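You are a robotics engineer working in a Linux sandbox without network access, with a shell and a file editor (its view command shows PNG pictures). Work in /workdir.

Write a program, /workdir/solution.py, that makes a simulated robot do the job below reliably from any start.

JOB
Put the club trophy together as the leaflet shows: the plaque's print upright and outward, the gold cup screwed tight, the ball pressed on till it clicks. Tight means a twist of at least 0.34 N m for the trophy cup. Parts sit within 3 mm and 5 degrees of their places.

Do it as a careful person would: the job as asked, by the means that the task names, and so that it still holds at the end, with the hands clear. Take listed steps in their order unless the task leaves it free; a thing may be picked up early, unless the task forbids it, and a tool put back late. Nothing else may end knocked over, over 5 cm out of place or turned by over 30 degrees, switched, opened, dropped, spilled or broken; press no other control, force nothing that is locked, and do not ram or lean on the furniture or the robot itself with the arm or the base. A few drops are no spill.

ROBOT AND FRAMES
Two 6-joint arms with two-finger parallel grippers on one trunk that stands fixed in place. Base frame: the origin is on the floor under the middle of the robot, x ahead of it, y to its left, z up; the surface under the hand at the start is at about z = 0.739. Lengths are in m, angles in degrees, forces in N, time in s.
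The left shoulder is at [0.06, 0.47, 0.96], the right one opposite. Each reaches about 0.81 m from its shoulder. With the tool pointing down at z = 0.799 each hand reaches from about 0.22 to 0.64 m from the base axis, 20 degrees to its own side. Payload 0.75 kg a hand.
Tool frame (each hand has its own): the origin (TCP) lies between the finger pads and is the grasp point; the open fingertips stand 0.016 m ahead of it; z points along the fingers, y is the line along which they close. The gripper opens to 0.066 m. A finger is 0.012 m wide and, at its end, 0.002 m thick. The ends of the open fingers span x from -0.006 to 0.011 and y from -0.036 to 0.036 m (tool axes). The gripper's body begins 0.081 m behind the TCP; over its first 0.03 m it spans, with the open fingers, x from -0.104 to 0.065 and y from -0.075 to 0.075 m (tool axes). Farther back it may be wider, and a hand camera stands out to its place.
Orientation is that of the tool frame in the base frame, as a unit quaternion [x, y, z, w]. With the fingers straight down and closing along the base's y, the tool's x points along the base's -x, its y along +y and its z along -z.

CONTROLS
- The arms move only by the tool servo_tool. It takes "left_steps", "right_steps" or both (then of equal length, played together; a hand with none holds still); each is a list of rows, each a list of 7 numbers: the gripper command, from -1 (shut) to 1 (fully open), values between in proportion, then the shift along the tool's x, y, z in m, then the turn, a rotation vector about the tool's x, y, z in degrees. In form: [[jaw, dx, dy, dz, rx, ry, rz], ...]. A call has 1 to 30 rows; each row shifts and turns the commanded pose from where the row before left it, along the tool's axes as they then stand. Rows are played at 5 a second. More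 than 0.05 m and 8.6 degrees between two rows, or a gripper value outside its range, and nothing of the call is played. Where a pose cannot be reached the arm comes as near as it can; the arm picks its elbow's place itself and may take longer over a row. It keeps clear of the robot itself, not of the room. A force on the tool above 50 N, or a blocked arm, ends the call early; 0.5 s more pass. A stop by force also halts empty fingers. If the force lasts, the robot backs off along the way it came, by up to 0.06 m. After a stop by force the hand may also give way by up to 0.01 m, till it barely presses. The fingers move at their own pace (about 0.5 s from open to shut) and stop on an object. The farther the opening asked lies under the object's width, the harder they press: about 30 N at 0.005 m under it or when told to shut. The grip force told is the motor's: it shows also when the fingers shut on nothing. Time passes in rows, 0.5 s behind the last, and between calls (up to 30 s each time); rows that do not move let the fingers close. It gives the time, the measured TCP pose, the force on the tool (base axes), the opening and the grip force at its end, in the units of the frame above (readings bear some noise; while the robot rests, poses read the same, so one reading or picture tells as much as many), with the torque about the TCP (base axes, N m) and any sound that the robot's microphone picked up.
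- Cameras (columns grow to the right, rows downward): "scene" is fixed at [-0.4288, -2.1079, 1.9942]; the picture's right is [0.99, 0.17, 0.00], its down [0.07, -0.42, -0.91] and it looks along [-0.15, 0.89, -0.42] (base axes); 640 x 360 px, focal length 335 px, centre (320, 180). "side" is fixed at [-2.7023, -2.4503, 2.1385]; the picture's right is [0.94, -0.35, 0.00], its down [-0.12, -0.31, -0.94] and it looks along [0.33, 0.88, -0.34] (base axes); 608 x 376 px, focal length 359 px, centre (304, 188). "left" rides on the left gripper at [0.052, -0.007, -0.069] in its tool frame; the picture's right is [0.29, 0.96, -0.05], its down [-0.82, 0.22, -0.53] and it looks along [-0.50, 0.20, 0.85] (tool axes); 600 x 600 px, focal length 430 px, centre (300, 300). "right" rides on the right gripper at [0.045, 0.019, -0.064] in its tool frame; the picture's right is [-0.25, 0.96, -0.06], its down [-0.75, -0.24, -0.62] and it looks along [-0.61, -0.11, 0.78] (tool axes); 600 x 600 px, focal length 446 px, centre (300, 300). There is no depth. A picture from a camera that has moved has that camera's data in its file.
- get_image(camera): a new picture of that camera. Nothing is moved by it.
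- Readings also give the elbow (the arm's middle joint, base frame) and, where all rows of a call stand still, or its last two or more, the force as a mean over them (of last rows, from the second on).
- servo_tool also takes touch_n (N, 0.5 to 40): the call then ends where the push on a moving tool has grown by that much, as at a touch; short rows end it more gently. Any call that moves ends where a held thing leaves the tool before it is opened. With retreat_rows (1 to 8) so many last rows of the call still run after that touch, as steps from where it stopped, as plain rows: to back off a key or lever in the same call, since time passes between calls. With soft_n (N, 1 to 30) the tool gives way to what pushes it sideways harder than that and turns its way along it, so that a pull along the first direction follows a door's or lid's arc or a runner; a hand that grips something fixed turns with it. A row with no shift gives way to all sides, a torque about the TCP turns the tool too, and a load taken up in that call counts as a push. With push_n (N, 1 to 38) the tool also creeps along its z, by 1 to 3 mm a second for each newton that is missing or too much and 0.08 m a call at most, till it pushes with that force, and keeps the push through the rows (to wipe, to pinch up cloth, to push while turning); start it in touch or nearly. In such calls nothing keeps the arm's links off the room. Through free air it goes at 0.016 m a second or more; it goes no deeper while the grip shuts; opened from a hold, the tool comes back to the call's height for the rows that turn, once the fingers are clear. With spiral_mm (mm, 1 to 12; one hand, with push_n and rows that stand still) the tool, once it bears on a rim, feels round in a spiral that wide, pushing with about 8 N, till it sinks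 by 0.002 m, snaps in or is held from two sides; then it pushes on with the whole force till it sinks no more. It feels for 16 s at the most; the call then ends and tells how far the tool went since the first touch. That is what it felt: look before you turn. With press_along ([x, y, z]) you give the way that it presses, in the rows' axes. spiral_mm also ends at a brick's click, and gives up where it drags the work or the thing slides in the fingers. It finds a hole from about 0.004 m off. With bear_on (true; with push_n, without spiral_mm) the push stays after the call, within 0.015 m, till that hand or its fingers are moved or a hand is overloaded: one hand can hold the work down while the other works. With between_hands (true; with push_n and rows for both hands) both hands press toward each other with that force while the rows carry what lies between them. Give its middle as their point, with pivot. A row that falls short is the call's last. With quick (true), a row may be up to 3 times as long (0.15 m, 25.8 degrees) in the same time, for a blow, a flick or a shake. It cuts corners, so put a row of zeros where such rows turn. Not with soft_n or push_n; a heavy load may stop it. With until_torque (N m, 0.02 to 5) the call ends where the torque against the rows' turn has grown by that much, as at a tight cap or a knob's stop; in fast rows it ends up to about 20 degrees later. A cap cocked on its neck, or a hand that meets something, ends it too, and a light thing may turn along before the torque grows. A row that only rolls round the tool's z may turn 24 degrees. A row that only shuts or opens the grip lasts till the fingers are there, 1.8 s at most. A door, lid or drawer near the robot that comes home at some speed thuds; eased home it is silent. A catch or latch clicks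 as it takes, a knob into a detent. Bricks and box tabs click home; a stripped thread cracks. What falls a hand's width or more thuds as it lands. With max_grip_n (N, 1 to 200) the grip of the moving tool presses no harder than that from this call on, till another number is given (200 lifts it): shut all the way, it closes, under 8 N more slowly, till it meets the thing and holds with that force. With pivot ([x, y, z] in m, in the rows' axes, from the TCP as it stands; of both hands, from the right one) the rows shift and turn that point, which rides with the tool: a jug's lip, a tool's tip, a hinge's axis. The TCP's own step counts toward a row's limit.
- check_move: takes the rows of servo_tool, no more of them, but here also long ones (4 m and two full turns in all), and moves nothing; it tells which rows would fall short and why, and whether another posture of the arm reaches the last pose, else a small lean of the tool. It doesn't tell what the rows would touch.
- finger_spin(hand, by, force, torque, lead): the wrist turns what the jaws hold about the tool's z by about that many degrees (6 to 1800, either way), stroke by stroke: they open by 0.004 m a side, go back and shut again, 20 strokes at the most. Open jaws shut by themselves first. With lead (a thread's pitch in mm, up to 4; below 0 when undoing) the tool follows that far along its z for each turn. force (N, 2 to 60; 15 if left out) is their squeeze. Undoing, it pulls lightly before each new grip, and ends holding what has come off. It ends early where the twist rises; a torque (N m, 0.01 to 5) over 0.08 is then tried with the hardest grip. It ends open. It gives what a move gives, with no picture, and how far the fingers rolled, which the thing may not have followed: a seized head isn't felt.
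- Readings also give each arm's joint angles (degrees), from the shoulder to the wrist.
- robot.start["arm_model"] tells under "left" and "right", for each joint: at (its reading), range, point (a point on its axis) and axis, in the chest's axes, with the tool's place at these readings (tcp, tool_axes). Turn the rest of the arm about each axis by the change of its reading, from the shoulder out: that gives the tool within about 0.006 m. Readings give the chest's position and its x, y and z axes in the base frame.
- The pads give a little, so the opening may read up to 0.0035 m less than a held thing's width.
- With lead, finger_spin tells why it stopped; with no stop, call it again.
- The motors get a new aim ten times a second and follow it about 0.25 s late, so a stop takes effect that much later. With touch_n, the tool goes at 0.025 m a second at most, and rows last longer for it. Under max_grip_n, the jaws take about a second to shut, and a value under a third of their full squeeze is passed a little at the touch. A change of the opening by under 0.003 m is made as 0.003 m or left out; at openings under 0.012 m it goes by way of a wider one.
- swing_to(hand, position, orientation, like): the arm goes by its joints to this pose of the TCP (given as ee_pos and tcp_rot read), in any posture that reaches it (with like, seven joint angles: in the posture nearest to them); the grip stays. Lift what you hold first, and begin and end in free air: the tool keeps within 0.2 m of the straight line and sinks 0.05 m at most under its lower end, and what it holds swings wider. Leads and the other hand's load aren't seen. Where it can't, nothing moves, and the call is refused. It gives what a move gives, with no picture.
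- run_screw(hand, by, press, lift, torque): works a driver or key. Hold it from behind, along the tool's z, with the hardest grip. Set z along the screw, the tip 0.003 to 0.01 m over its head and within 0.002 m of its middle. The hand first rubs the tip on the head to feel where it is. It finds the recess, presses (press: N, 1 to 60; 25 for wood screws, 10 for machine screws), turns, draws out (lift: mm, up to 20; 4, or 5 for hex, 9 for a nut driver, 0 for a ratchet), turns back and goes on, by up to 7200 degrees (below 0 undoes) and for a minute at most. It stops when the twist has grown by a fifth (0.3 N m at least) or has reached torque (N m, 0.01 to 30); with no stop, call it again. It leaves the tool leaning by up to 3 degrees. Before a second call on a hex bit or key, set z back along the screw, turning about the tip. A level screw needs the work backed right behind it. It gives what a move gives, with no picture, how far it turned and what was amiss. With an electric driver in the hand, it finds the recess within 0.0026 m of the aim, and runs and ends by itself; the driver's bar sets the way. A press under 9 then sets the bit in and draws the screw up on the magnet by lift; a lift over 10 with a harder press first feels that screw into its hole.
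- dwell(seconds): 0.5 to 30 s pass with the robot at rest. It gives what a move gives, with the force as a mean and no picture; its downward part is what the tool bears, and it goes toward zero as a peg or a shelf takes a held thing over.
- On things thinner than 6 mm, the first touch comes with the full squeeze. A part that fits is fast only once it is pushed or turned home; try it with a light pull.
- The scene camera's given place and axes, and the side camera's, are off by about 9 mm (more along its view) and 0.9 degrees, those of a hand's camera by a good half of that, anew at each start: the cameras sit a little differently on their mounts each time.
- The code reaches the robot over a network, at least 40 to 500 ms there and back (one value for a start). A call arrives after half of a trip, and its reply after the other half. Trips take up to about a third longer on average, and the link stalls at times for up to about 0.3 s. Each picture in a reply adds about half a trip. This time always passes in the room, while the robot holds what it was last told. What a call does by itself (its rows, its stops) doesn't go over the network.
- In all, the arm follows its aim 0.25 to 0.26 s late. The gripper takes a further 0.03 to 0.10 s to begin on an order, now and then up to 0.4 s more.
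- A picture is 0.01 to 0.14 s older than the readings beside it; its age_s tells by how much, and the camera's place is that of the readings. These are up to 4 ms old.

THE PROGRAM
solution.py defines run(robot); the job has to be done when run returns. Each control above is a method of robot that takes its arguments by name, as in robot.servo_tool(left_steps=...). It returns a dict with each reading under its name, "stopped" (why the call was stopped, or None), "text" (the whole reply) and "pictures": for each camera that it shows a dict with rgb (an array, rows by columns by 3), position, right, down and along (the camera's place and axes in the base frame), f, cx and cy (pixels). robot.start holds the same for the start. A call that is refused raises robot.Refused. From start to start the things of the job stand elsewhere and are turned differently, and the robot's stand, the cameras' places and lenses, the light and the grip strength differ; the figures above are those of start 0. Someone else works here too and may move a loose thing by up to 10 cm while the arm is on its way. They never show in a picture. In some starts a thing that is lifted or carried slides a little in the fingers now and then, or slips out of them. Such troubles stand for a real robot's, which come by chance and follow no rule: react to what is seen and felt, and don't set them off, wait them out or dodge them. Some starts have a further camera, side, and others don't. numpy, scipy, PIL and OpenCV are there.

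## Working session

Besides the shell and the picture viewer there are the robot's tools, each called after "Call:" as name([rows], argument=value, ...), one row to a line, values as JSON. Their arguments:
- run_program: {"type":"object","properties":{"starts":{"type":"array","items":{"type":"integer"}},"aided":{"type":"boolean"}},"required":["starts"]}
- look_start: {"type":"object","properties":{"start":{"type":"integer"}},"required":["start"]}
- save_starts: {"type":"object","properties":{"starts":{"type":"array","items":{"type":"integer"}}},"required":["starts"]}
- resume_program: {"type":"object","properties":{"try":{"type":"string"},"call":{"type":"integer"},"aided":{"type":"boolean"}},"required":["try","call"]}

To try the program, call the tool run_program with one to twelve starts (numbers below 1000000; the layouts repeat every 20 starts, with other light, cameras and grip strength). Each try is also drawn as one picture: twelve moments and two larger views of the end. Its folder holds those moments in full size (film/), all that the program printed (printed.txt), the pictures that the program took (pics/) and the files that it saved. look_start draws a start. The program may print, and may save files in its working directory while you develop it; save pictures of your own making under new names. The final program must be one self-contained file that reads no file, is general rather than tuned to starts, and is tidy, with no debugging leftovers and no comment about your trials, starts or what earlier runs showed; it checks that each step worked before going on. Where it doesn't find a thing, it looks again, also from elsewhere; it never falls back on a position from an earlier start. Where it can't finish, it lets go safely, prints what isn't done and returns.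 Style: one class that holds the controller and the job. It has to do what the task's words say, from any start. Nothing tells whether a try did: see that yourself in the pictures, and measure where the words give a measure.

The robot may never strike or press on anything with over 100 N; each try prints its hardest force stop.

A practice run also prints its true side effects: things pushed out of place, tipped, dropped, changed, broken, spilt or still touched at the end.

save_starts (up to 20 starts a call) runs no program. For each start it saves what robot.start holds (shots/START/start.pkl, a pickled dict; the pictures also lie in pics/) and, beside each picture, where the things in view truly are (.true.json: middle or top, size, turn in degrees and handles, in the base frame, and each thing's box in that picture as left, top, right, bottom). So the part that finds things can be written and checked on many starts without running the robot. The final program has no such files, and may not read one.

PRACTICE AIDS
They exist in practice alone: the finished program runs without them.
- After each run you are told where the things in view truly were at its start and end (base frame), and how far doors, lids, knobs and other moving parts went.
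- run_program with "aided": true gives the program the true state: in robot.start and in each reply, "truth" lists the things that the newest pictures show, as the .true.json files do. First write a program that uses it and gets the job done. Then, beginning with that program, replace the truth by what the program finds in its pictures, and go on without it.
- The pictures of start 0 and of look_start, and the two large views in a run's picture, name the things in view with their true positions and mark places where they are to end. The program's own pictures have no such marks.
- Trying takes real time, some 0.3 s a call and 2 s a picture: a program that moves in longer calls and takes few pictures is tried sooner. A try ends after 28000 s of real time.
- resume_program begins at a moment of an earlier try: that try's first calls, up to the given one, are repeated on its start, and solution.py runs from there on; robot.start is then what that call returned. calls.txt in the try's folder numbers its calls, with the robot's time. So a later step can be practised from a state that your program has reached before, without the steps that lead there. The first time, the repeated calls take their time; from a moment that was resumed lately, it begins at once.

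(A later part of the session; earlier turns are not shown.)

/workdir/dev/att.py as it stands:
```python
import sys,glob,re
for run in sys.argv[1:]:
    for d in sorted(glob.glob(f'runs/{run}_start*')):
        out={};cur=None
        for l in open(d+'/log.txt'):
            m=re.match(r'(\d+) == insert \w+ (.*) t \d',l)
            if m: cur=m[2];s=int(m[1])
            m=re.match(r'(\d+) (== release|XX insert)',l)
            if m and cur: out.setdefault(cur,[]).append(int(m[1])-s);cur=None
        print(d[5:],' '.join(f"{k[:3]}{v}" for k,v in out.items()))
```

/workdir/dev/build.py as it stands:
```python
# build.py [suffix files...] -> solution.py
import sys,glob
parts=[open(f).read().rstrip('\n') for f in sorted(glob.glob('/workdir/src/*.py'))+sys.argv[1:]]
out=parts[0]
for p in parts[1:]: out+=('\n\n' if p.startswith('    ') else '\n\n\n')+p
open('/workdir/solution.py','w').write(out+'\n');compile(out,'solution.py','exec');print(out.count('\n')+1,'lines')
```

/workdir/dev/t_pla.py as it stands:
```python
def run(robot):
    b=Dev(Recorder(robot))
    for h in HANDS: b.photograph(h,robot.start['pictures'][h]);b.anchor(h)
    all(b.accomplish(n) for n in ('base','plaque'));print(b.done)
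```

```bash
cd /workdir && grep -v "glide\|settle" runs/048_start118/log.txt | cut -c1-130; python dev/build.py dev/rec.py dev/t_pla.py
```

```text
2 == seated plaque t 469 cpu 0
4 look left  bas(0.7 s0.62 d3.1) pla(-0.7 s0.44 d0.0) 
6 look right  bas(0.5 s0.64 d1.9) pla(-0.6 s0.25 d0.0) 
8 look right  bas(0.5 s0.61 d1.3) pla(-0.6 s0.24 d0.0) 
8 XX seated RuntimeError("the plaque isn't where it was") < lose
14 == identify plaque t 495 cpu 4
14 == find_stuck plaque t 495 cpu 81
14 == found? plaque base [259. -18. 797.] [0.16 0.49 0.86]
14 == seated plaque t 495 cpu 81
16 look right  bas(0.4 s0.71 d0.7) pla(0.8 s0.62 d2.3) 
18 look left  bas(0.7 s0.58 d1.0) pla(1.0 s0.78 d0.7) 
20 look right  bas(0.6 s0.70 d1.3) pla(1.0 s0.78 d0.7) 
20 == seated? plaque False [15.7 0.0 20.3 | -0.5 -30.5 -0.7]
22 look right  bas(0.4 s0.74 d0.5) pla(0.8 s0.64 d0.5) 
22 == read_print t 543 cpu 84
== lettering (True, np.float32(0.1513249))
22 == pick plaque left cost 0.4 tilt 20 [-0. -0. 45.] at [259. -20. 798.] up 0.86 t 543 cpu 84
25 look left  bas(0.4 s0.72 d1.1) pla(1.0 s0.72 d0.6) 
27 look left  pla(1.0 s0.74 d0.5) 
32 look left  pla(0.6 s0.82 d5.1) plaque [19.2 -0.8 73.6 | -0.1 -30.4 -0.8]
32 == insert left plaque t 565 cpu 84
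34 look left  pla(0.6 s0.78 d0.8) plaque [-2.8 -0.7 58.3 | -0.2 1.2 0.4]
36 look right  bas(0.5 s0.67 d0.7) pla(0.8 s0.86 d5.0) plaque [-1.5 0.6 63.0 | -0.2 0.3 0.6]
38 look right  bas(0.8 s0.64 d1.3) pla(0.8 s0.83 d0.9) plaque [-1.4 0.0 63.7 | -0.2 0.2 0.5]
41 look right  bas(0.8 s0.63 d0.0) pla(0.8 s0.77 d0.0) plaque [-0.0 -0.1 40.7 | -0.1 -0.2 -0.1]
43 look right  bas(0.8 s0.62 d0.0) pla(0.8 s0.76 d0.1) plaque [-0.8 -0.0 28.6 | -0.1 0.0 -0.3]
46 look right  bas(0.8 s0.66 d0.0) pla(0.4 s0.62 d0.3) plaque [-0.9 -0.0 -0.4 | -0.2 -0.1 -0.1]
46 == release left plaque base t 589 cpu 86
48 == seated plaque t 594 cpu 87
51 look left  bas(0.5 s0.65 d1.2) pla(0.6 s0.79 d1.9) 
51 == seated? plaque True [-0.6 -0.3 -2.3 | 0.7 0.1 -0.1]
2255 lines
```

Call:
run_program(starts=[118,45,41,61,73,58,51,80,82,49], aided=true)

```text
start 118: the program ran to its end; ended at 187 s after 82 calls; force stops 0; side effects: none; picture: runs/049_start118/film.png
truly, at the start (base frame, m): trophy base middle [0.418, -0.035, 0.813], turned -107.0 degrees; model cue middle [0.462, -0.155, 0.842], turned -86.0 degrees; model cue middle [0.465, -0.212, 0.842], turned -86.0 degrees; trophy column middle [0.433, 0.134, 0.78], turned 65.0 degrees; marble disc middle [0.31, 0.163, 0.755], turned -97.0 degrees; plaque middle [0.333, -0.19, 0.78], turned -86.0 degrees; trophy cup middle [0.333, 0.375, 0.78], turned -106.0 degrees; ball finial middle [0.265, -0.19, 0.769], turned -113.0 degrees; wiring chart middle [0.649, -0.165, 0.874], turned 94.0 degrees; trophy leaflet middle [0.626, 0.281, 0.874], turned -91.0 degrees
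truly, at the end (base frame, m): trophy base middle [0.314, -0.031, 0.813], turned -104.0 degrees; model cue middle [0.462, -0.155, 0.842], turned -86.0 degrees; model cue middle [0.465, -0.212, 0.842], turned -86.0 degrees; trophy column middle [0.433, 0.134, 0.78], turned 65.0 degrees; marble disc middle [0.31, 0.163, 0.755], turned -97.0 degrees; plaque middle [0.256, -0.016, 0.78], turned -104.0 degrees; trophy cup middle [0.333, 0.375, 0.78], turned -106.0 degrees; ball finial middle [0.265, -0.19, 0.769], turned -113.0 degrees; wiring chart middle [0.649, -0.165, 0.874], turned 94.0 degrees; trophy leaflet middle [0.626, 0.281, 0.874], turned -91.0 degrees
['base', 'plaque']

start 45: the program ran to its end; ended at 302 s after 146 calls; force stops 0; side effects: none; picture: runs/049_start45/film.png
truly, at the start (base frame, m): trophy base middle [0.383, 0.1, 0.812], turned -37.0 degrees; model cue middle [0.421, -0.096, 0.843], turned -83.0 degrees; model cue middle [0.428, -0.155, 0.843], turned -83.0 degrees; trophy column middle [0.257, -0.02, 0.779], turned 42.0 degrees; marble disc middle [0.319, 0.328, 0.753], turned 6.0 degrees; plaque middle [0.296, -0.14, 0.779], turned -83.0 degrees; trophy cup middle [0.255, 0.203, 0.779], turned 32.0 degrees; ball finial middle [0.241, -0.167, 0.767], turned 70.0 degrees; wiring chart middle [0.609, -0.098, 0.876], turned 97.0 degrees; trophy leaflet middle [0.562, 0.35, 0.876], turned -80.0 degrees
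truly, at the end (base frame, m): trophy base middle [0.335, 0.067, 0.812], turned -34.0 degrees; model cue middle [0.421, -0.096, 0.843], turned -83.0 degrees; model cue middle [0.428, -0.155, 0.843], turned -83.0 degrees; trophy column middle [0.25, -0.043, 0.779], turned -180.0 degrees; marble disc middle [0.319, 0.328, 0.753], turned 6.0 degrees; plaque middle [0.301, 0.016, 0.779], turned -34.0 degrees; trophy cup middle [0.255, 0.203, 0.779], turned 32.0 degrees; ball finial middle [0.241, -0.167, 0.767], turned 70.0 degrees; wiring chart middle [0.609, -0.098, 0.876], turned 97.0 degrees; trophy leaflet middle [0.562, 0.35, 0.876], turned -80.0 degrees
['base', 'plaque']

start 41: the program ran to its end; ended at 178 s after 82 calls; force stops 0; side effects: none; picture: runs/049_start41/film.png
truly, at the start (base frame, m): trophy base middle [0.357, -0.201, 0.797], turned -112.0 degrees; model cue middle [0.433, -0.325, 0.827], turned -94.0 degrees; model cue middle [0.428, -0.383, 0.827], turned -94.0 degrees; trophy column middle [0.386, 0.24, 0.763], turned 86.0 degrees; marble disc middle [0.363, 0.141, 0.738], turned -35.0 degrees; plaque middle [0.301, -0.344, 0.763], turned -94.0 degrees; trophy cup middle [0.403, 0.001, 0.763], turned -138.0 degrees; ball finial middle [0.405, -0.499, 0.752], turned -44.0 degrees; trophy leaflet middle [0.667, 0.069, 0.859], turned -94.0 degrees; wiring chart middle [0.617, -0.362, 0.859], turned 86.0 degrees
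truly, at the end (base frame, m): trophy base middle [0.31, -0.097, 0.797], turned -126.0 degrees; model cue middle [0.433, -0.325, 0.827], turned -94.0 degrees; model cue middle [0.428, -0.383, 0.827], turned -94.0 degrees; trophy column middle [0.386, 0.24, 0.763], turned 86.0 degrees; marble disc middle [0.363, 0.141, 0.738], turned -35.0 degrees; plaque middle [0.26, -0.06, 0.763], turned -126.0 degrees; trophy cup middle [0.403, 0.001, 0.763], turned -138.0 degrees; ball finial middle [0.405, -0.499, 0.752], turned -44.0 degrees; trophy leaflet middle [0.667, 0.069, 0.859], turned -94.0 degrees
['base', 'plaque']

start 61: the program ran to its end; ended at 294 s after 110 calls; force stops 0; side effects: none; picture: runs/049_start61/film.png
truly, at the start (base frame, m): trophy base middle [0.357, -0.201, 0.797], turned -112.0 degrees; model cue middle [0.433, -0.325, 0.827], turned -94.0 degrees; model cue middle [0.428, -0.383, 0.827], turned -94.0 degrees; trophy column middle [0.386, 0.24, 0.763], turned 86.0 degrees; marble disc middle [0.363, 0.141, 0.738], turned -35.0 degrees; trophy cup middle [0.403, 0.001, 0.763], turned -138.0 degrees; ball finial middle [0.405, -0.498, 0.752], turned -44.0 degrees; wiring chart middle [0.617, -0.362, 0.859], turned 86.0 degrees; trophy leaflet middle [0.667, 0.069, 0.859], turned -94.0 degrees
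truly, at the end (base frame, m): trophy base middle [0.305, -0.087, 0.797], turned -112.0 degrees; model cue middle [0.433, -0.325, 0.827], turned -94.0 degrees; model cue middle [0.428, -0.383, 0.827], turned -94.0 degrees; trophy column middle [0.386, 0.24, 0.763], turned 86.0 degrees; marble disc middle [0.363, 0.141, 0.738], turned -35.0 degrees; plaque middle [0.247, -0.064, 0.763], turned -112.0 degrees; trophy cup middle [0.403, 0.001, 0.763], turned -138.0 degrees; ball finial middle [0.405, -0.498, 0.752], turned -44.0 degrees
['base', 'plaque']

start 73: the program ran to its end; ended at 291 s after 120 calls; force stops 0; side effects: none; picture: runs/049_start73/film.png
truly, at the start (base frame, m): trophy base middle [0.472, 0.047, 0.79], turned -109.0 degrees; model cue middle [0.502, -0.162, 0.817], turned -94.0 degrees; model cue middle [0.498, -0.214, 0.817], turned -94.0 degrees; trophy column middle [0.358, 0.151, 0.76], turned -73.0 degrees; marble disc middle [0.453, 0.381, 0.737], turned 70.0 degrees; plaque middle [0.371, -0.174, 0.76], turned -94.0 degrees; trophy cup middle [0.464, 0.164, 0.76], turned 106.0 degrees; ball finial middle [0.309, -0.188, 0.746], turned 118.0 degrees; trophy leaflet middle [0.722, 0.234, 0.867], turned -94.0 degrees
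truly, at the end (base frame, m): trophy base middle [0.358, -0.053, 0.79], turned -99.0 degrees; model cue middle [0.502, -0.162, 0.817], turned -94.0 degrees; model cue middle [0.498, -0.214, 0.817], turned -94.0 degrees; trophy column middle [0.358, 0.151, 0.76], turned -73.0 degrees; marble disc middle [0.453, 0.381, 0.737], turned 70.0 degrees; plaque middle [0.304, -0.044, 0.76], turned -99.0 degrees; trophy cup middle [0.464, 0.164, 0.76], turned 106.0 degrees; ball finial middle [0.309, -0.188, 0.746], turned 118.0 degrees; wiring chart middle [0.686, -0.194, 0.867], turned 86.0 degrees
plaque: the base isn't where it was
['base', 'plaque']

start 58: the program ran to its end; ended at 213 s after 80 calls; force stops 0; side effects: none; picture: runs/049_start58/film.png
truly, at the start (base frame, m): trophy base middle [0.418, -0.035, 0.813], turned -107.0 degrees; model cue middle [0.462, -0.155, 0.842], turned -86.0 degrees; model cue middle [0.465, -0.212, 0.842], turned -86.0 degrees; trophy column middle [0.433, 0.134, 0.78], turned 65.0 degrees; marble disc middle [0.31, 0.163, 0.755], turned -97.0 degrees; plaque middle [0.333, -0.19, 0.78], turned -86.0 degrees; trophy cup middle [0.333, 0.375, 0.78], turned -106.0 degrees; ball finial middle [0.266, -0.188, 0.769], turned -113.0 degrees; wiring chart middle [0.649, -0.165, 0.874], turned 94.0 degrees; trophy leaflet middle [0.626, 0.281, 0.874], turned -91.0 degrees
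truly, at the end (base frame, m): trophy base middle [0.313, -0.033, 0.813], turned -105.0 degrees; model cue middle [0.462, -0.155, 0.842], turned -86.0 degrees; model cue middle [0.465, -0.212, 0.842], turned -86.0 degrees; trophy column middle [0.433, 0.134, 0.78], turned 65.0 degrees; marble disc middle [0.31, 0.163, 0.755], turned -97.0 degrees; plaque middle [0.255, -0.018, 0.78], turned -105.0 degrees; trophy cup middle [0.333, 0.375, 0.78], turned -106.0 degrees; ball finial middle [0.266, -0.188, 0.769], turned -113.0 degrees; wiring chart middle [0.649, -0.165, 0.874], turned 94.0 degrees
['base', 'plaque']

start 51: the program ran to its end; ended at 183 s after 83 calls; force stops 0; side effects: none; picture: runs/049_start51/film.png
truly, at the start (base frame, m): trophy base middle [0.3, 0.057, 0.801], turned -7.0 degrees; model cue middle [0.364, -0.256, 0.83], turned -94.0 degrees; model cue middle [0.36, -0.31, 0.83], turned -94.0 degrees; trophy column middle [0.315, 0.194, 0.77], turned -74.0 degrees; marble disc middle [0.403, 0.15, 0.746], turned 96.0 degrees; plaque middle [0.256, -0.253, 0.77], turned -94.0 degrees; trophy cup middle [0.366, -0.184, 0.77], turned 127.0 degrees; ball finial middle [0.321, -0.419, 0.759], turned -42.0 degrees; wiring chart middle [0.548, -0.29, 0.864], turned 86.0 degrees; trophy leaflet middle [0.585, 0.151, 0.864], turned -89.0 degrees; polisher leaflet middle [0.526, -0.626, 0.864], turned -4.0 degrees
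truly, at the end (base frame, m): trophy base middle [0.3, 0.057, 0.801], turned -6.0 degrees; model cue middle [0.364, -0.256, 0.83], turned -94.0 degrees; model cue middle [0.36, -0.31, 0.83], turned -94.0 degrees; trophy column middle [0.315, 0.194, 0.77], turned -74.0 degrees; marble disc middle [0.403, 0.15, 0.746], turned 96.0 degrees; plaque middle [0.294, 0.0, 0.77], turned -6.0 degrees; trophy cup middle [0.366, -0.184, 0.77], turned 127.0 degrees; ball finial middle [0.321, -0.419, 0.759], turned -42.0 degrees; trophy leaflet middle [0.585, 0.151, 0.864], turned -89.0 degrees; wiring chart middle [0.548, -0.29, 0.864], turned 86.0 degrees
['base', 'plaque']

start 80: the program ran to its end; ended at 272 s after 123 calls; force stops 0; side effects: none; picture: runs/049_start80/film.png
truly, at the start (base frame, m): trophy base middle [0.543, 0.0, 0.798], turned -161.0 degrees; model cue middle [0.555, -0.18, 0.826], turned -86.0 degrees; model cue middle [0.559, -0.233, 0.826], turned -86.0 degrees; trophy column middle [0.395, 0.108, 0.768], turned 140.0 degrees; marble disc middle [0.466, 0.137, 0.745], turned 81.0 degrees; plaque middle [0.427, -0.211, 0.768], turned -86.0 degrees; trophy cup middle [0.538, 0.235, 0.768], turned 8.0 degrees; ball finial middle [0.424, -0.088, 0.753], turned 99.0 degrees
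truly, at the end (base frame, m): trophy base middle [0.4, -0.088, 0.798], turned -160.0 degrees; model cue middle [0.555, -0.18, 0.826], turned -86.0 degrees; model cue middle [0.559, -0.233, 0.826], turned -86.0 degrees; trophy column middle [0.395, 0.108, 0.768], turned 140.0 degrees; marble disc middle [0.466, 0.137, 0.745], turned 81.0 degrees; plaque middle [0.381, -0.036, 0.768], turned -160.0 degrees; trophy cup middle [0.538, 0.235, 0.768], turned 8.0 degrees; ball finial middle [0.404, -0.311, 0.753], turned 121.0 degrees; trophy leaflet middle [0.709, 0.254, 0.867], turned -87.0 degrees; wiring chart middle [0.742, -0.185, 0.867], turned 94.0 degrees
['base', 'plaque']

start 82: the program ran to its end; ended at 333 s after 152 calls; force stops 0; side effects: none; picture: runs/049_start82/film.png
truly, at the start (base frame, m): trophy base middle [0.458, 0.027, 0.805], turned 176.0 degrees; model cue middle [0.505, -0.126, 0.836], turned -85.0 degrees; model cue middle [0.51, -0.185, 0.836], turned -85.0 degrees; trophy column middle [0.323, 0.04, 0.772], turned -84.0 degrees; marble disc middle [0.48, 0.216, 0.746], turned -178.0 degrees; plaque middle [0.378, -0.165, 0.772], turned -85.0 degrees; trophy cup middle [0.33, 0.298, 0.772], turned 8.0 degrees; ball finial middle [0.322, -0.105, 0.76], turned 125.0 degrees; wiring chart middle [0.693, -0.135, 0.863], turned 95.0 degrees; trophy leaflet middle [0.66, 0.314, 0.863], turned -85.0 degrees
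truly, at the end (base frame, m): trophy base middle [0.347, -0.035, 0.805], turned -178.0 degrees; model cue middle [0.505, -0.126, 0.836], turned -85.0 degrees; model cue middle [0.51, -0.185, 0.836], turned -85.0 degrees; trophy column middle [0.322, 0.163, 0.772], turned -77.0 degrees; plaque middle [0.345, 0.027, 0.772], turned -178.0 degrees; trophy cup middle [0.33, 0.298, 0.772], turned 8.0 degrees; ball finial middle [0.371, -0.283, 0.755], turned -58.0 degrees; trophy leaflet middle [0.66, 0.314, 0.863], turned -85.0 degrees; wiring chart middle [0.693, -0.135, 0.863], turned 95.0 degrees
['base', 'plaque']

start 49: the program ran to its end; ended at 163 s after 61 calls; force stops 0; side effects: none; picture: runs/049_start49/film.png
truly, at the start (base frame, m): trophy base middle [0.37, -0.088, 0.801], turned -107.0 degrees; model cue middle [0.387, -0.251, 0.831], turned -95.0 degrees; model cue middle [0.381, -0.309, 0.831], turned -95.0 degrees; trophy column middle [0.375, 0.095, 0.767], turned -71.0 degrees; marble disc middle [0.247, -0.025, 0.742], turned 91.0 degrees; plaque middle [0.255, -0.267, 0.767], turned -95.0 degrees; trophy cup middle [0.403, 0.26, 0.767], turned 153.0 degrees; ball finial middle [0.342, -0.195, 0.756], turned 109.0 degrees; trophy leaflet middle [0.611, 0.134, 0.86], turned -94.0 degrees; wiring chart middle [0.57, -0.292, 0.86], turned 85.0 degrees
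truly, at the end (base frame, m): trophy base middle [0.371, -0.088, 0.801], turned -108.0 degrees; model cue middle [0.387, -0.251, 0.831], turned -95.0 degrees; model cue middle [0.381, -0.309, 0.831], turned -95.0 degrees; trophy column middle [0.375, 0.095, 0.767], turned -71.0 degrees; marble disc middle [0.247, -0.025, 0.742], turned 91.0 degrees; plaque middle [0.313, -0.07, 0.767], turned -108.0 degrees; trophy cup middle [0.403, 0.26, 0.767], turned 153.0 degrees; ball finial middle [0.342, -0.195, 0.756], turned 109.0 degrees; trophy leaflet middle [0.611, 0.134, 0.86], turned -94.0 degrees; wiring chart middle [0.57, -0.292, 0.86], turned 85.0 degrees
['base', 'plaque']
```

```bash
cd /workdir && python dev/build.py && wc -l solution.py && awk 'length>130' solution.py | wc -l && python -m pyflakes solution.py 2>&1 | head; cp solution.py /tmp/solution_050.py; rm -rf /tmp/src_050; cp -r src /tmp/src_050; head -60 solution.py; grep -n "open(\|truth\|np.save\|imwrite\|pickle" solution.py
```

```text
2149 lines
2149 solution.py
0
python3.13: No module named pyflakes
"""Puts the club trophy together: plaque, column, disc, cup, ball and two cues, in the leaflet's order.

The hands' cameras find the parts by fitting their shapes to the pictures. One hand carries a part to its seat
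while the other watches. The cup is screwed till the wrist feels it tight, and the ball is pressed till it clicks.
"""
import copy
import itertools
from types import SimpleNamespace as Record

import cv2
import numpy as np
from numpy.linalg import inv, norm
from scipy.linalg import block_diag
from scipy.spatial import ConvexHull
from scipy.spatial.distance import cdist
from scipy.spatial.transform import Rotation

MM = 1e-3
DEG = np.pi / 180
EY, EZ = np.eye(3)[1:]


# ---------------------------------------------------------------- poses
# A pose is a 4 x 4 matrix. Most of these functions also take and give stacks of poses.

def pose(R=np.eye(3), p=(0, 0, 0)):
    T = np.zeros(np.broadcast_shapes(np.shape(R)[:-2], np.shape(p)[:-1]) + (4, 4))
    T[..., :3, :3], T[..., :3, 3], T[..., 3, 3] = R, p, 1
    return T


def shift(x=0.0, y=0.0, z=0.0):
    return pose(p=np.stack(np.broadcast_arrays(x, y, z), -1))


def turn(axis, a):
    i, j = (axis + 1) % 3, (axis + 2) % 3
    T = np.zeros(np.shape(a) + (4, 4)) + np.eye(4)
    T[..., i, i], T[..., i, j], T[..., j, i], T[..., j, j] = np.cos(a), -np.sin(a), np.sin(a), np.cos(a)
    return T


def about_x(degrees):
    return turn(0, np.radians(degrees))


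def about_y(degrees):
    return turn(1, np.radians(degrees))


def about_z(degrees):
    return turn(2, np.radians(degrees))


def scaled(T, factor):
    return pose(T[..., :3, :3], T[..., :3, 3] * factor)


def apply(T, points):
    moved = np.asarray(points) @ np.swapaxes(T[..., :3, :3], -1, -2)
```

```bash
cd /workdir && diff /tmp/solution_045.py solution.py; python dev/att.py 049 | tail -40
```

```text
791c791
<         self.daring = 0.0
---
>         self.daring, self.doubt = 0.0, 0.0
1178,1179c1178,1180
<         return any(self.confirm(name, views, scaled(seat.pose, self.size) @ shift(z=lift) @ lean, spread(5, 7), seat.host, 0.1)
<                    for lift in np.arange(way, max(way - 0.045, 0), -0.014) for lean in leans)
---
>         lifts = scaled(seat.pose, self.size) @ shift(z=np.arange(way, max(way - 0.045, 0), -0.014))
>         return any(self.confirm(name, views, lift @ lean, spread(5, 7), seat.host, max(self.doubt, 0.1))
>                    for lift in lifts for lean in leans)
1186c1187,1188
<             if self.confirm(name, views, scaled(seat.pose @ shift(z=seat.proud), self.size), spread(4, 4), seat.host):
---
>             home = scaled(seat.pose @ shift(z=seat.proud), self.size)
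>             if self.confirm(name, views, home, spread(4, 4), seat.host, self.doubt):
1742a1745,1748
>     def best_side(self, name):
>         """From where a part shows best at its seat: the plaque's black back is hard to tell from what lies behind it."""
>         return -2.5 * self.goal(name)[:3, 1] * (name == "plaque")
> 
1747c1753,1754
<         view = self.look(self.go_and_see(points, (0.19, 0.24, 0.3, 0.38), (28, 15, 42, 56), [name], earlier), *self.done, name)
---
>         hand = self.go_and_see(points, (0.19, 0.24, 0.3, 0.38), (28, 15, 42, 56), [name], earlier, self.best_side(name))
>         view = self.look(hand, *self.done, name)
1765,1767c1772,1776
<             self.look(helper, seat.host, name)
<             if self.misfit(name)[0] > 4 * MM:
<                 views.append(self.watch(name, views))
---
>             if self.look(helper, seat.host, name).seen[name] <= 0 or self.misfit(name)[0] > 4 * MM:
>                 views.extend([self.check_hold(hand, name), self.watch(name, views)])
>                 if all(view.seen[name] <= 0 for view in views[-2:]):
>                     self.unsettle(name, 1.5)
>                     return False
2004c2013
<             views.append(self.inspect(name, views, (35, 25, 50, 65)))
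---
>             views.append(self.inspect(name, views, (35, 25, 50, 65), self.best_side(name)))
2011c2020,2021
<             self.offered = name if name in RELAYS else None
---
>             self.offered = name
>             self.doubt += 0.05 * (name in HOLDERS)
2092c2102
<         self.daring, troubles = 0.0, set()
---
>         self.daring, self.doubt, troubles = 0.0, 0.0, set()
049_start118 pla[18]
049_start41 pla[19]
049_start45 pla[58]
049_start49 pla[17]
049_start51 pla[37]
049_start58 pla[16]
049_start61 pla[45]
049_start73 pla[7, 21]
049_start80 pla[13]
049_start82 pla[16]
```

Call:
run_program(starts=[126,127,128,129,130,131,132,133,134,135])

```text
start 126: the program ran to its end; ended at 1058 s after 545 calls; force stops 0; side effects: none; picture: runs/050_start126/film.png
truly, at the start (base frame, m): trophy base middle [0.365, -0.009, 0.801], turned 13.0 degrees; model cue middle [0.398, -0.183, 0.831], turned -94.0 degrees; model cue middle [0.394, -0.24, 0.831], turned -94.0 degrees; trophy column middle [0.362, 0.287, 0.769], turned 54.0 degrees; marble disc middle [0.234, 0.086, 0.744], turned -3.0 degrees; plaque middle [0.266, -0.202, 0.769], turned -94.0 degrees; trophy cup middle [0.249, 0.202, 0.769], turned 119.0 degrees; wiring chart middle [0.582, -0.217, 0.873], turned 86.0 degrees; trophy leaflet middle [0.626, 0.228, 0.873], turned -95.0 degrees
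truly, at the end (base frame, m): trophy base middle [0.303, -0.024, 0.801], turned 9.0 degrees; model cue middle [0.286, 0.008, 0.864], turned 176.0 degrees; model cue middle [0.306, 0.03, 0.864], turned -78.0 degrees; trophy column middle [0.305, -0.034, 0.81], turned -36.0 degrees; marble disc middle [0.305, -0.033, 0.848], turned 139.0 degrees; plaque middle [0.312, -0.083, 0.769], turned 9.0 degrees; trophy cup middle [0.304, -0.034, 0.885], turned 99.0 degrees; ball finial middle [0.305, -0.034, 0.929], turned -29.0 degrees; polisher leaflet middle [0.564, -0.553, 0.873], turned -4.0 degrees
The trophy is put together.

start 127: the program ran to its end; ended at 884 s after 478 calls; force stops 0; side effects: none; picture: runs/050_start127/film.png
truly, at the start (base frame, m): trophy base middle [0.432, 0.017, 0.796], turned -90.0 degrees; model cue middle [0.55, -0.209, 0.826], turned -85.0 degrees; model cue middle [0.554, -0.265, 0.826], turned -85.0 degrees; trophy column middle [0.412, 0.186, 0.764], turned -46.0 degrees; marble disc middle [0.335, 0.192, 0.739], turned -89.0 degrees; plaque middle [0.422, -0.245, 0.764], turned -85.0 degrees; trophy cup middle [0.406, 0.346, 0.764], turned 2.0 degrees; ball finial middle [0.49, -0.271, 0.753], turned -51.0 degrees; wiring chart middle [0.737, -0.215, 0.869], turned 95.0 degrees
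truly, at the end (base frame, m): trophy base middle [0.385, -0.064, 0.796], turned -86.0 degrees; model cue middle [0.417, -0.05, 0.858], turned -118.0 degrees; model cue middle [0.438, -0.073, 0.858], turned -16.0 degrees; trophy column middle [0.375, -0.065, 0.805], turned -103.0 degrees; marble disc middle [0.376, -0.065, 0.842], turned 11.0 degrees; plaque middle [0.326, -0.069, 0.764], turned -86.0 degrees; trophy cup middle [0.375, -0.065, 0.879], turned 179.0 degrees; ball finial middle [0.375, -0.066, 0.922], turned -94.0 degrees
The trophy is put together.

start 128: the program ran to its end; ended at 1045 s after 516 calls; force stops 0; side effects: none; picture: runs/050_start128/film.png
truly, at the start (base frame, m): trophy base middle [0.397, -0.069, 0.797], turned -113.0 degrees; model cue middle [0.52, -0.257, 0.824], turned -94.0 degrees; model cue middle [0.516, -0.31, 0.824], turned -94.0 degrees; trophy column middle [0.458, 0.092, 0.766], turned -27.0 degrees; marble disc middle [0.413, 0.189, 0.743], turned -52.0 degrees; plaque middle [0.388, -0.272, 0.766], turned -94.0 degrees; trophy cup middle [0.569, 0.063, 0.766], turned -103.0 degrees; ball finial middle [0.329, -0.274, 0.751], turned 147.0 degrees
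truly, at the end (base frame, m): trophy base middle [0.378, -0.081, 0.797], turned -123.0 degrees; model cue middle [0.41, -0.088, 0.855], turned -143.0 degrees; model cue middle [0.413, -0.116, 0.855], turned 37.0 degrees; trophy column middle [0.371, -0.076, 0.805], turned -120.0 degrees; marble disc middle [0.37, -0.075, 0.84], turned 54.0 degrees; plaque middle [0.33, -0.05, 0.766], turned -123.0 degrees; trophy cup middle [0.37, -0.076, 0.875], turned -14.0 degrees; ball finial middle [0.37, -0.076, 0.915], turned -77.0 degrees
plaque: the base isn't where it was
The trophy is put together.

start 129: the program ran to its end; ended at 1189 s after 594 calls; force stops 0; side effects: none; picture: runs/050_start129/film.png
truly, at the start (base frame, m): trophy base middle [0.37, -0.088, 0.801], turned -107.0 degrees; model cue middle [0.387, -0.251, 0.831], turned -95.0 degrees; model cue middle [0.381, -0.309, 0.831], turned -95.0 degrees; trophy column middle [0.375, 0.095, 0.767], turned -71.0 degrees; marble disc middle [0.247, -0.025, 0.742], turned 91.0 degrees; plaque middle [0.255, -0.267, 0.767], turned -95.0 degrees; trophy cup middle [0.403, 0.26, 0.767], turned 153.0 degrees; ball finial middle [0.341, -0.193, 0.756], turned 109.0 degrees; wiring chart middle [0.57, -0.292, 0.86], turned 85.0 degrees; trophy leaflet middle [0.611, 0.134, 0.86], turned -94.0 degrees
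truly, at the end (base frame, m): trophy base middle [0.367, -0.093, 0.801], turned -111.0 degrees; model cue middle [0.403, -0.094, 0.864], turned -122.0 degrees; model cue middle [0.412, -0.123, 0.864], turned 10.0 degrees; trophy column middle [0.358, -0.088, 0.809], turned -168.0 degrees; marble disc middle [0.358, -0.089, 0.847], turned -145.0 degrees; plaque middle [0.309, -0.071, 0.767], turned -111.0 degrees; trophy cup middle [0.357, -0.089, 0.885], turned -30.0 degrees; ball finial middle [0.357, -0.089, 0.93], turned -176.0 degrees; wiring chart middle [0.57, -0.292, 0.86], turned 85.0 degrees
The trophy is put together.

start 130: the program ran to its end; ended at 1092 s after 561 calls; force stops 0; side effects: none; picture: runs/050_start130/film.png
truly, at the start (base frame, m): trophy base middle [0.477, -0.041, 0.806], turned 123.0 degrees; model cue middle [0.502, -0.268, 0.835], turned -97.0 degrees; model cue middle [0.495, -0.323, 0.835], turned -97.0 degrees; trophy column middle [0.571, 0.138, 0.774], turned -158.0 degrees; marble disc middle [0.368, 0.192, 0.75], turned 75.0 degrees; plaque middle [0.37, -0.278, 0.774], turned -97.0 degrees; trophy cup middle [0.469, 0.202, 0.774], turned 97.0 degrees; trophy leaflet middle [0.738, 0.119, 0.879], turned -96.0 degrees
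truly, at the end (base frame, m): trophy base middle [0.372, -0.113, 0.806], turned 108.0 degrees; model cue middle [0.345, -0.133, 0.867], turned 145.0 degrees; model cue middle [0.32, -0.118, 0.867], turned 51.0 degrees; trophy column middle [0.382, -0.11, 0.815], turned 146.0 degrees; marble disc middle [0.382, -0.11, 0.851], turned -74.0 degrees; plaque middle [0.428, -0.094, 0.774], turned 108.0 degrees; trophy cup middle [0.381, -0.11, 0.887], turned 119.0 degrees; ball finial middle [0.381, -0.11, 0.93], turned -131.0 degrees
The trophy is put together.

start 131: the program ran to its end; ended at 1155 s after 552 calls; force stops 0; side effects: none; picture: runs/050_start131/film.png
truly, at the start (base frame, m): trophy base middle [0.3, 0.057, 0.801], turned -7.0 degrees; model cue middle [0.364, -0.256, 0.83], turned -94.0 degrees; model cue middle [0.36, -0.31, 0.83], turned -94.0 degrees; trophy column middle [0.315, 0.194, 0.77], turned -74.0 degrees; marble disc middle [0.403, 0.15, 0.746], turned 96.0 degrees; plaque middle [0.256, -0.253, 0.77], turned -94.0 degrees; trophy cup middle [0.366, -0.184, 0.77], turned 127.0 degrees; ball finial middle [0.306, -0.405, 0.755], turned 138.0 degrees; wiring chart middle [0.548, -0.29, 0.864], turned 86.0 degrees; trophy leaflet middle [0.585, 0.151, 0.864], turned -89.0 degrees
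truly, at the end (base frame, m): trophy base middle [0.308, 0.069, 0.801], turned -23.0 degrees; model cue middle [0.311, 0.103, 0.862], turned 34.0 degrees; model cue middle [0.338, 0.111, 0.862], turned 38.0 degrees; trophy column middle [0.305, 0.06, 0.81], turned -55.0 degrees; marble disc middle [0.305, 0.06, 0.846], turned -20.0 degrees; plaque middle [0.286, 0.016, 0.77], turned -23.0 degrees; trophy cup middle [0.305, 0.06, 0.882], turned 37.0 degrees; ball finial middle [0.304, 0.06, 0.923], turned -140.0 degrees; wiring chart middle [0.548, -0.29, 0.864], turned 86.0 degrees
The trophy is put together.

start 132: the program ran to its end; ended at 1057 s after 533 calls; force stops 0; side effects: none; picture: runs/050_start132/film.png
truly, at the start (base frame, m): trophy base middle [0.409, -0.019, 0.81], turned 157.0 degrees; model cue middle [0.502, -0.259, 0.838], turned -92.0 degrees; model cue middle [0.5, -0.314, 0.838], turned -92.0 degrees; trophy column middle [0.52, 0.164, 0.779], turned -118.0 degrees; marble disc middle [0.377, 0.239, 0.755], turned -141.0 degrees; plaque middle [0.371, -0.279, 0.779], turned -92.0 degrees; trophy cup middle [0.439, 0.142, 0.779], turned -141.0 degrees; ball finial middle [0.321, -0.302, 0.763], turned -72.0 degrees; trophy leaflet middle [0.707, 0.143, 0.884], turned -92.0 degrees
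truly, at the end (base frame, m): trophy base middle [0.363, -0.117, 0.81], turned 141.0 degrees; model cue middle [0.351, -0.15, 0.87], turned -51.0 degrees; model cue middle [0.323, -0.15, 0.87], turned 61.0 degrees; trophy column middle [0.369, -0.11, 0.819], turned -109.0 degrees; marble disc middle [0.369, -0.11, 0.854], turned 116.0 degrees; plaque middle [0.4, -0.073, 0.779], turned 141.0 degrees; trophy cup middle [0.369, -0.11, 0.89], turned 98.0 degrees; ball finial middle [0.37, -0.11, 0.932], turned -17.0 degrees
The trophy is put together.

start 133: the program ran to its end; ended at 1051 s after 509 calls; force stops 0; side effects: none; picture: runs/050_start133/film.png
truly, at the start (base frame, m): trophy base middle [0.472, 0.047, 0.79], turned -109.0 degrees; model cue middle [0.502, -0.162, 0.817], turned -94.0 degrees; model cue middle [0.498, -0.214, 0.817], turned -94.0 degrees; trophy column middle [0.358, 0.151, 0.76], turned -73.0 degrees; marble disc middle [0.453, 0.381, 0.737], turned 70.0 degrees; plaque middle [0.371, -0.174, 0.76], turned -94.0 degrees; trophy cup middle [0.464, 0.164, 0.76], turned 106.0 degrees; ball finial middle [0.309, -0.188, 0.746], turned 118.0 degrees; wiring chart middle [0.686, -0.194, 0.867], turned 86.0 degrees; trophy leaflet middle [0.722, 0.234, 0.867], turned -94.0 degrees
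truly, at the end (base frame, m): trophy base middle [0.343, -0.048, 0.79], turned -117.0 degrees; model cue middle [0.376, -0.053, 0.847], turned 94.0 degrees; model cue middle [0.381, -0.079, 0.847], turned -173.0 degrees; trophy column middle [0.335, -0.044, 0.798], turned -89.0 degrees; marble disc middle [0.335, -0.045, 0.832], turned 128.0 degrees; plaque middle [0.294, -0.023, 0.76], turned -117.0 degrees; trophy cup middle [0.335, -0.044, 0.866], turned 115.0 degrees; ball finial middle [0.335, -0.044, 0.906], turned -53.0 degrees
The trophy is put together.

start 134: the program ran to its end; ended at 1270 s after 643 calls; force stops 0; side effects: none; picture: runs/050_start134/film.png
truly, at the start (base frame, m): trophy base middle [0.362, -0.022, 0.801], turned 15.0 degrees; model cue middle [0.421, -0.254, 0.828], turned -91.0 degrees; model cue middle [0.421, -0.308, 0.828], turned -91.0 degrees; trophy column middle [0.242, 0.314, 0.771], turned 77.0 degrees; marble disc middle [0.424, 0.226, 0.747], turned -100.0 degrees; plaque middle [0.291, -0.276, 0.771], turned -91.0 degrees; trophy cup middle [0.407, 0.096, 0.771], turned 137.0 degrees; ball finial middle [0.379, -0.294, 0.76], turned 24.0 degrees; trophy leaflet middle [0.62, 0.146, 0.868], turned -91.0 degrees; wiring chart middle [0.607, -0.275, 0.868], turned 89.0 degrees
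truly, at the end (base frame, m): trophy base middle [0.322, -0.031, 0.801], turned 10.0 degrees; model cue middle [0.305, -0.002, 0.859], turned -37.0 degrees; model cue middle [0.324, 0.019, 0.859], turned 47.0 degrees; trophy column middle [0.323, -0.04, 0.809], turned -172.0 degrees; marble disc middle [0.324, -0.04, 0.844], turned 38.0 degrees; plaque middle [0.332, -0.086, 0.771], turned 11.0 degrees; trophy cup middle [0.324, -0.04, 0.879], turned 105.0 degrees; ball finial middle [0.323, -0.04, 0.919], turned -151.0 degrees
cup: the cup isn't where it was
second cue: the second cue isn't where it was
The trophy is put together.

start 135: the program ran to its end; ended at 1015 s after 549 calls; force stops 0; side effects: none; picture: runs/050_start135/film.png
truly, at the start (base frame, m): trophy base middle [0.277, -0.082, 0.796], turned 166.0 degrees; model cue middle [0.385, -0.241, 0.826], turned -94.0 degrees; model cue middle [0.381, -0.299, 0.826], turned -94.0 degrees; trophy column middle [0.351, 0.187, 0.763], turned -89.0 degrees; marble disc middle [0.353, 0.288, 0.737], turned 101.0 degrees; plaque middle [0.253, -0.26, 0.763], turned -94.0 degrees; trophy cup middle [0.331, 0.039, 0.763], turned 30.0 degrees; ball finial middle [0.274, -0.324, 0.751], turned 173.0 degrees; trophy leaflet middle [0.601, 0.152, 0.867], turned -94.0 degrees; wiring chart middle [0.569, -0.277, 0.867], turned 86.0 degrees
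truly, at the end (base frame, m): trophy base middle [0.301, -0.078, 0.796], turned 162.0 degrees; model cue middle [0.302, -0.114, 0.859], turned 150.0 degrees; model cue middle [0.273, -0.125, 0.859], turned -73.0 degrees; trophy column middle [0.304, -0.069, 0.805], turned -150.0 degrees; marble disc middle [0.304, -0.069, 0.842], turned 144.0 degrees; plaque middle [0.32, -0.021, 0.763], turned 162.0 degrees; trophy cup middle [0.304, -0.069, 0.88], turned -56.0 degrees; ball finial middle [0.304, -0.068, 0.924], turned 132.0 degrees; wiring chart middle [0.569, -0.277, 0.867], turned 86.0 degrees
The trophy is put together.
```

```bash
cd /workdir && cat dev/prints.py && python dev/prints.py 050 "{126:(0.312,-0.083,0.769,9),127:(0.326,-0.069,0.764,-86),128:(0.33,-0.05,0.766,-123),129:(0.309,-0.071,0.767,-111),130:(0.428,-0.094,0.774,108),131:(0.286,0.016,0.77,-23),132:(0.4,-0.073,0.779,141),133:(0.294,-0.023,0.76,-117),134:(0.332,-0.086,0.771,11),135:(0.32,-0.021,0.763,162)}" 0.33
```

```text
import sys,glob,json,numpy as np,cv2
run=sys.argv[1];P=eval(sys.argv[2]);tiles=[]
for s,(x,y,z,a) in P.items():
    a=np.radians(a);c=np.array([x,y,z]);ex=np.array([np.cos(a),np.sin(a),0]);n=np.array([np.sin(a),-np.cos(a),0])
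    fs=[f for f in sorted(glob.glob(f'runs/{run}_start{s}/pics/*.json')) if 'left' in f or 'right' in f];best=(-1,None,None)
    u,v=np.meshgrid(np.linspace(-.07,.07,280),np.linspace(.06,-.06,240));pts=c+u[...,None]*ex+v[...,None]*np.array([0,0,1])
    for f in fs[int(len(fs)*float(sys.argv[3])):]:
        j=json.load(open(f));e=np.array(j['position']);R=np.array([j['right'],j['down'],j['along']]);q=(pts-e)@R.T
        d=np.linalg.norm(e-c);face=(e-c)@n/d
        if face<0.1 or q[...,2].min()<0.02: continue
        px=(q[...,:2]/q[...,2:]*j['f']+300).astype(np.float32)
        im=cv2.remap(cv2.imread(f[:-4]+'png'),px[...,0],px[...,1],cv2.INTER_CUBIC)
        m=im[75:165,70:210].astype(float);gold=((m[...,2]>1.3*m[...,0])&(m[...,2]>40)).mean()
        sc=face/d*gold**2
        if sc>best[0]:best=sc,im,f
    im=best[1] if best[1] is not None else np.zeros((240,280,3),np.uint8)
    cv2.putText(im,f"{s} {(best[2] or '').split('/')[-1][:-5]}",(3,14),0,.5,(0,255,255),1);tiles.append(im)
tiles+=[tiles[0]*0]*(-len(tiles)%5)
cv2.imwrite('/tmp/m.png',np.vstack([np.hstack(tiles[i:i+5]) for i in range(0,len(tiles),5)]));print('ok')
ok
```

View /tmp/m.png

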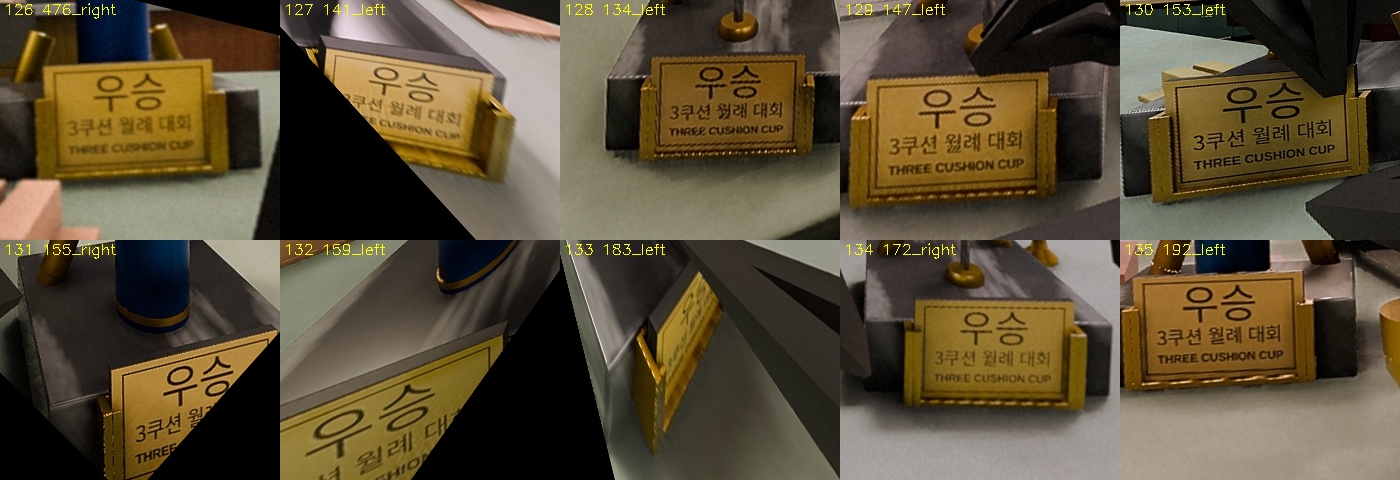

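```bash
cd /workdir && ls runs/050_start134 runs/050_start134/film; cat dev/sheet.py; grep -c . runs/050_start134/calls.txt; for s in 126 127 128 129 130 131 132 133 134 135; do echo -n "$s: "; grep -io "snap\|thud\|crack\|click" runs/050_start$s/calls.txt | sort | uniq -c | tr '\n' ' '; echo; done; sed -n 300,312p runs/050_start134/calls.txt | cut -c1-250
```

```text
runs/050_start134:
calls.txt
film
film.png
pics
printed.txt
solution.py

runs/050_start134/film:
00_0s.png
01_41s.png
02_105s.png
03_136s.png
04_203s.png
05_292s.png
06_414s.png
07_588s.png
08_806s.png
09_947s.png
10_1113s.png
11_1270s.png
import sys,glob,cv2,numpy as np
run,cols,size,a,b=sys.argv[1],*map(int,sys.argv[2:6])
fs=[f for f in sorted(glob.glob(f'runs/{run}/pics/*.png')) if ('left' in f or 'right' in f) and a<=int(f.split('/')[-1][:3])<=b];t=[]
for f in fs:
    im=cv2.resize(cv2.imread(f),(size,size),interpolation=cv2.INTER_AREA);cv2.putText(im,f.split('/')[-1][:5],(2,12),0,.45,(0,255,255),1);t.append(im)
t+=[t[0]*0]*(-len(t)%cols)
cv2.imwrite('/tmp/m.png',np.vstack([np.hstack(t[i:i+cols]) for i in range(0,len(t),cols)]));print(len(fs))
643
126: 
127: 
128: 
129: 
130: 
131: 
132: 
133: 
134: 
135: 
300 636.4 s servo_tool
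301 637.6 s servo_tool
302 638.9 s servo_tool
303 640.1 s servo_tool
304 641.3 s servo_tool
305 642.5 s servo_tool
306 643.7 s servo_tool
307 645.0 s servo_tool
308 646.2 s servo_tool
309 647.5 s servo_tool
310 648.7 s servo_tool
311 650.0 s servo_tool
312 651.2 s servo_tool
```

View /workdir/runs/050_start134/film.png

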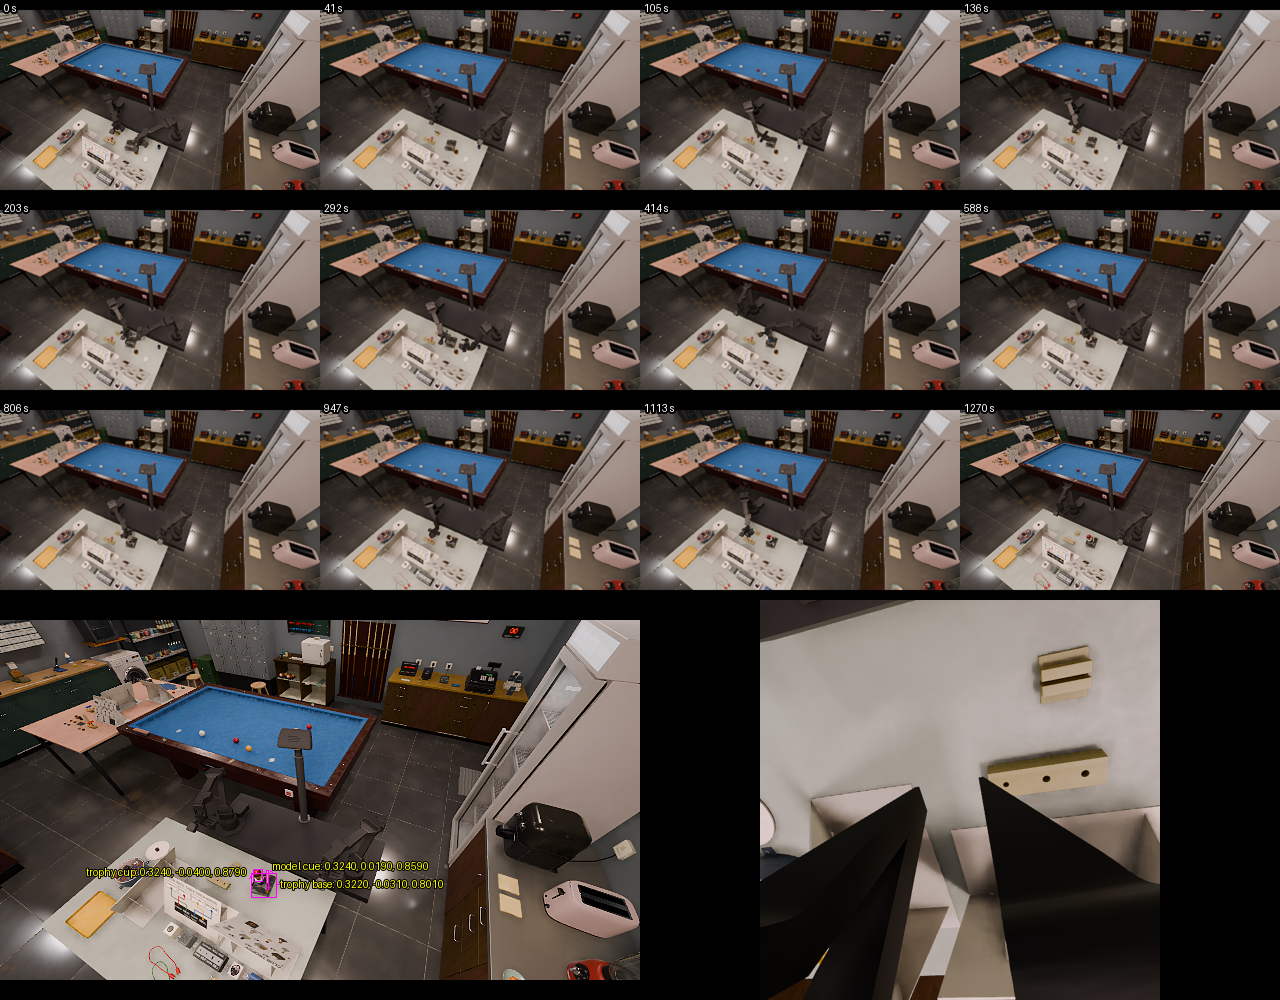

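```bash
cd /workdir && cat > /tmp/last.py <<'E'
import sys,glob,cv2,numpy as np
run=sys.argv[1];t=[]
for s in range(int(sys.argv[2]),int(sys.argv[3])+1):
    fs=[f for f in sorted(glob.glob(f'runs/{run}_start{s}/pics/*.png')) if ('left' in f or 'right' in f)]
    for f in fs[-2:]:
        im=cv2.resize(cv2.imread(f),(330,330),interpolation=cv2.INTER_AREA);cv2.putText(im,f"{s} "+f.split('/')[-1][:5],(2,14),0,.5,(0,255,255),1);t.append(im)
cols=5
t=t[0::2]+t[1::2]
t+=[t[0]*0]*(-len(t)%cols)
cv2.imwrite('/tmp/m.png',np.vstack([np.hstack(t[i:i+cols]) for i in range(0,len(t),cols)]))
E
python /tmp/last.py 050 126 135
```

```text
(no output)
```

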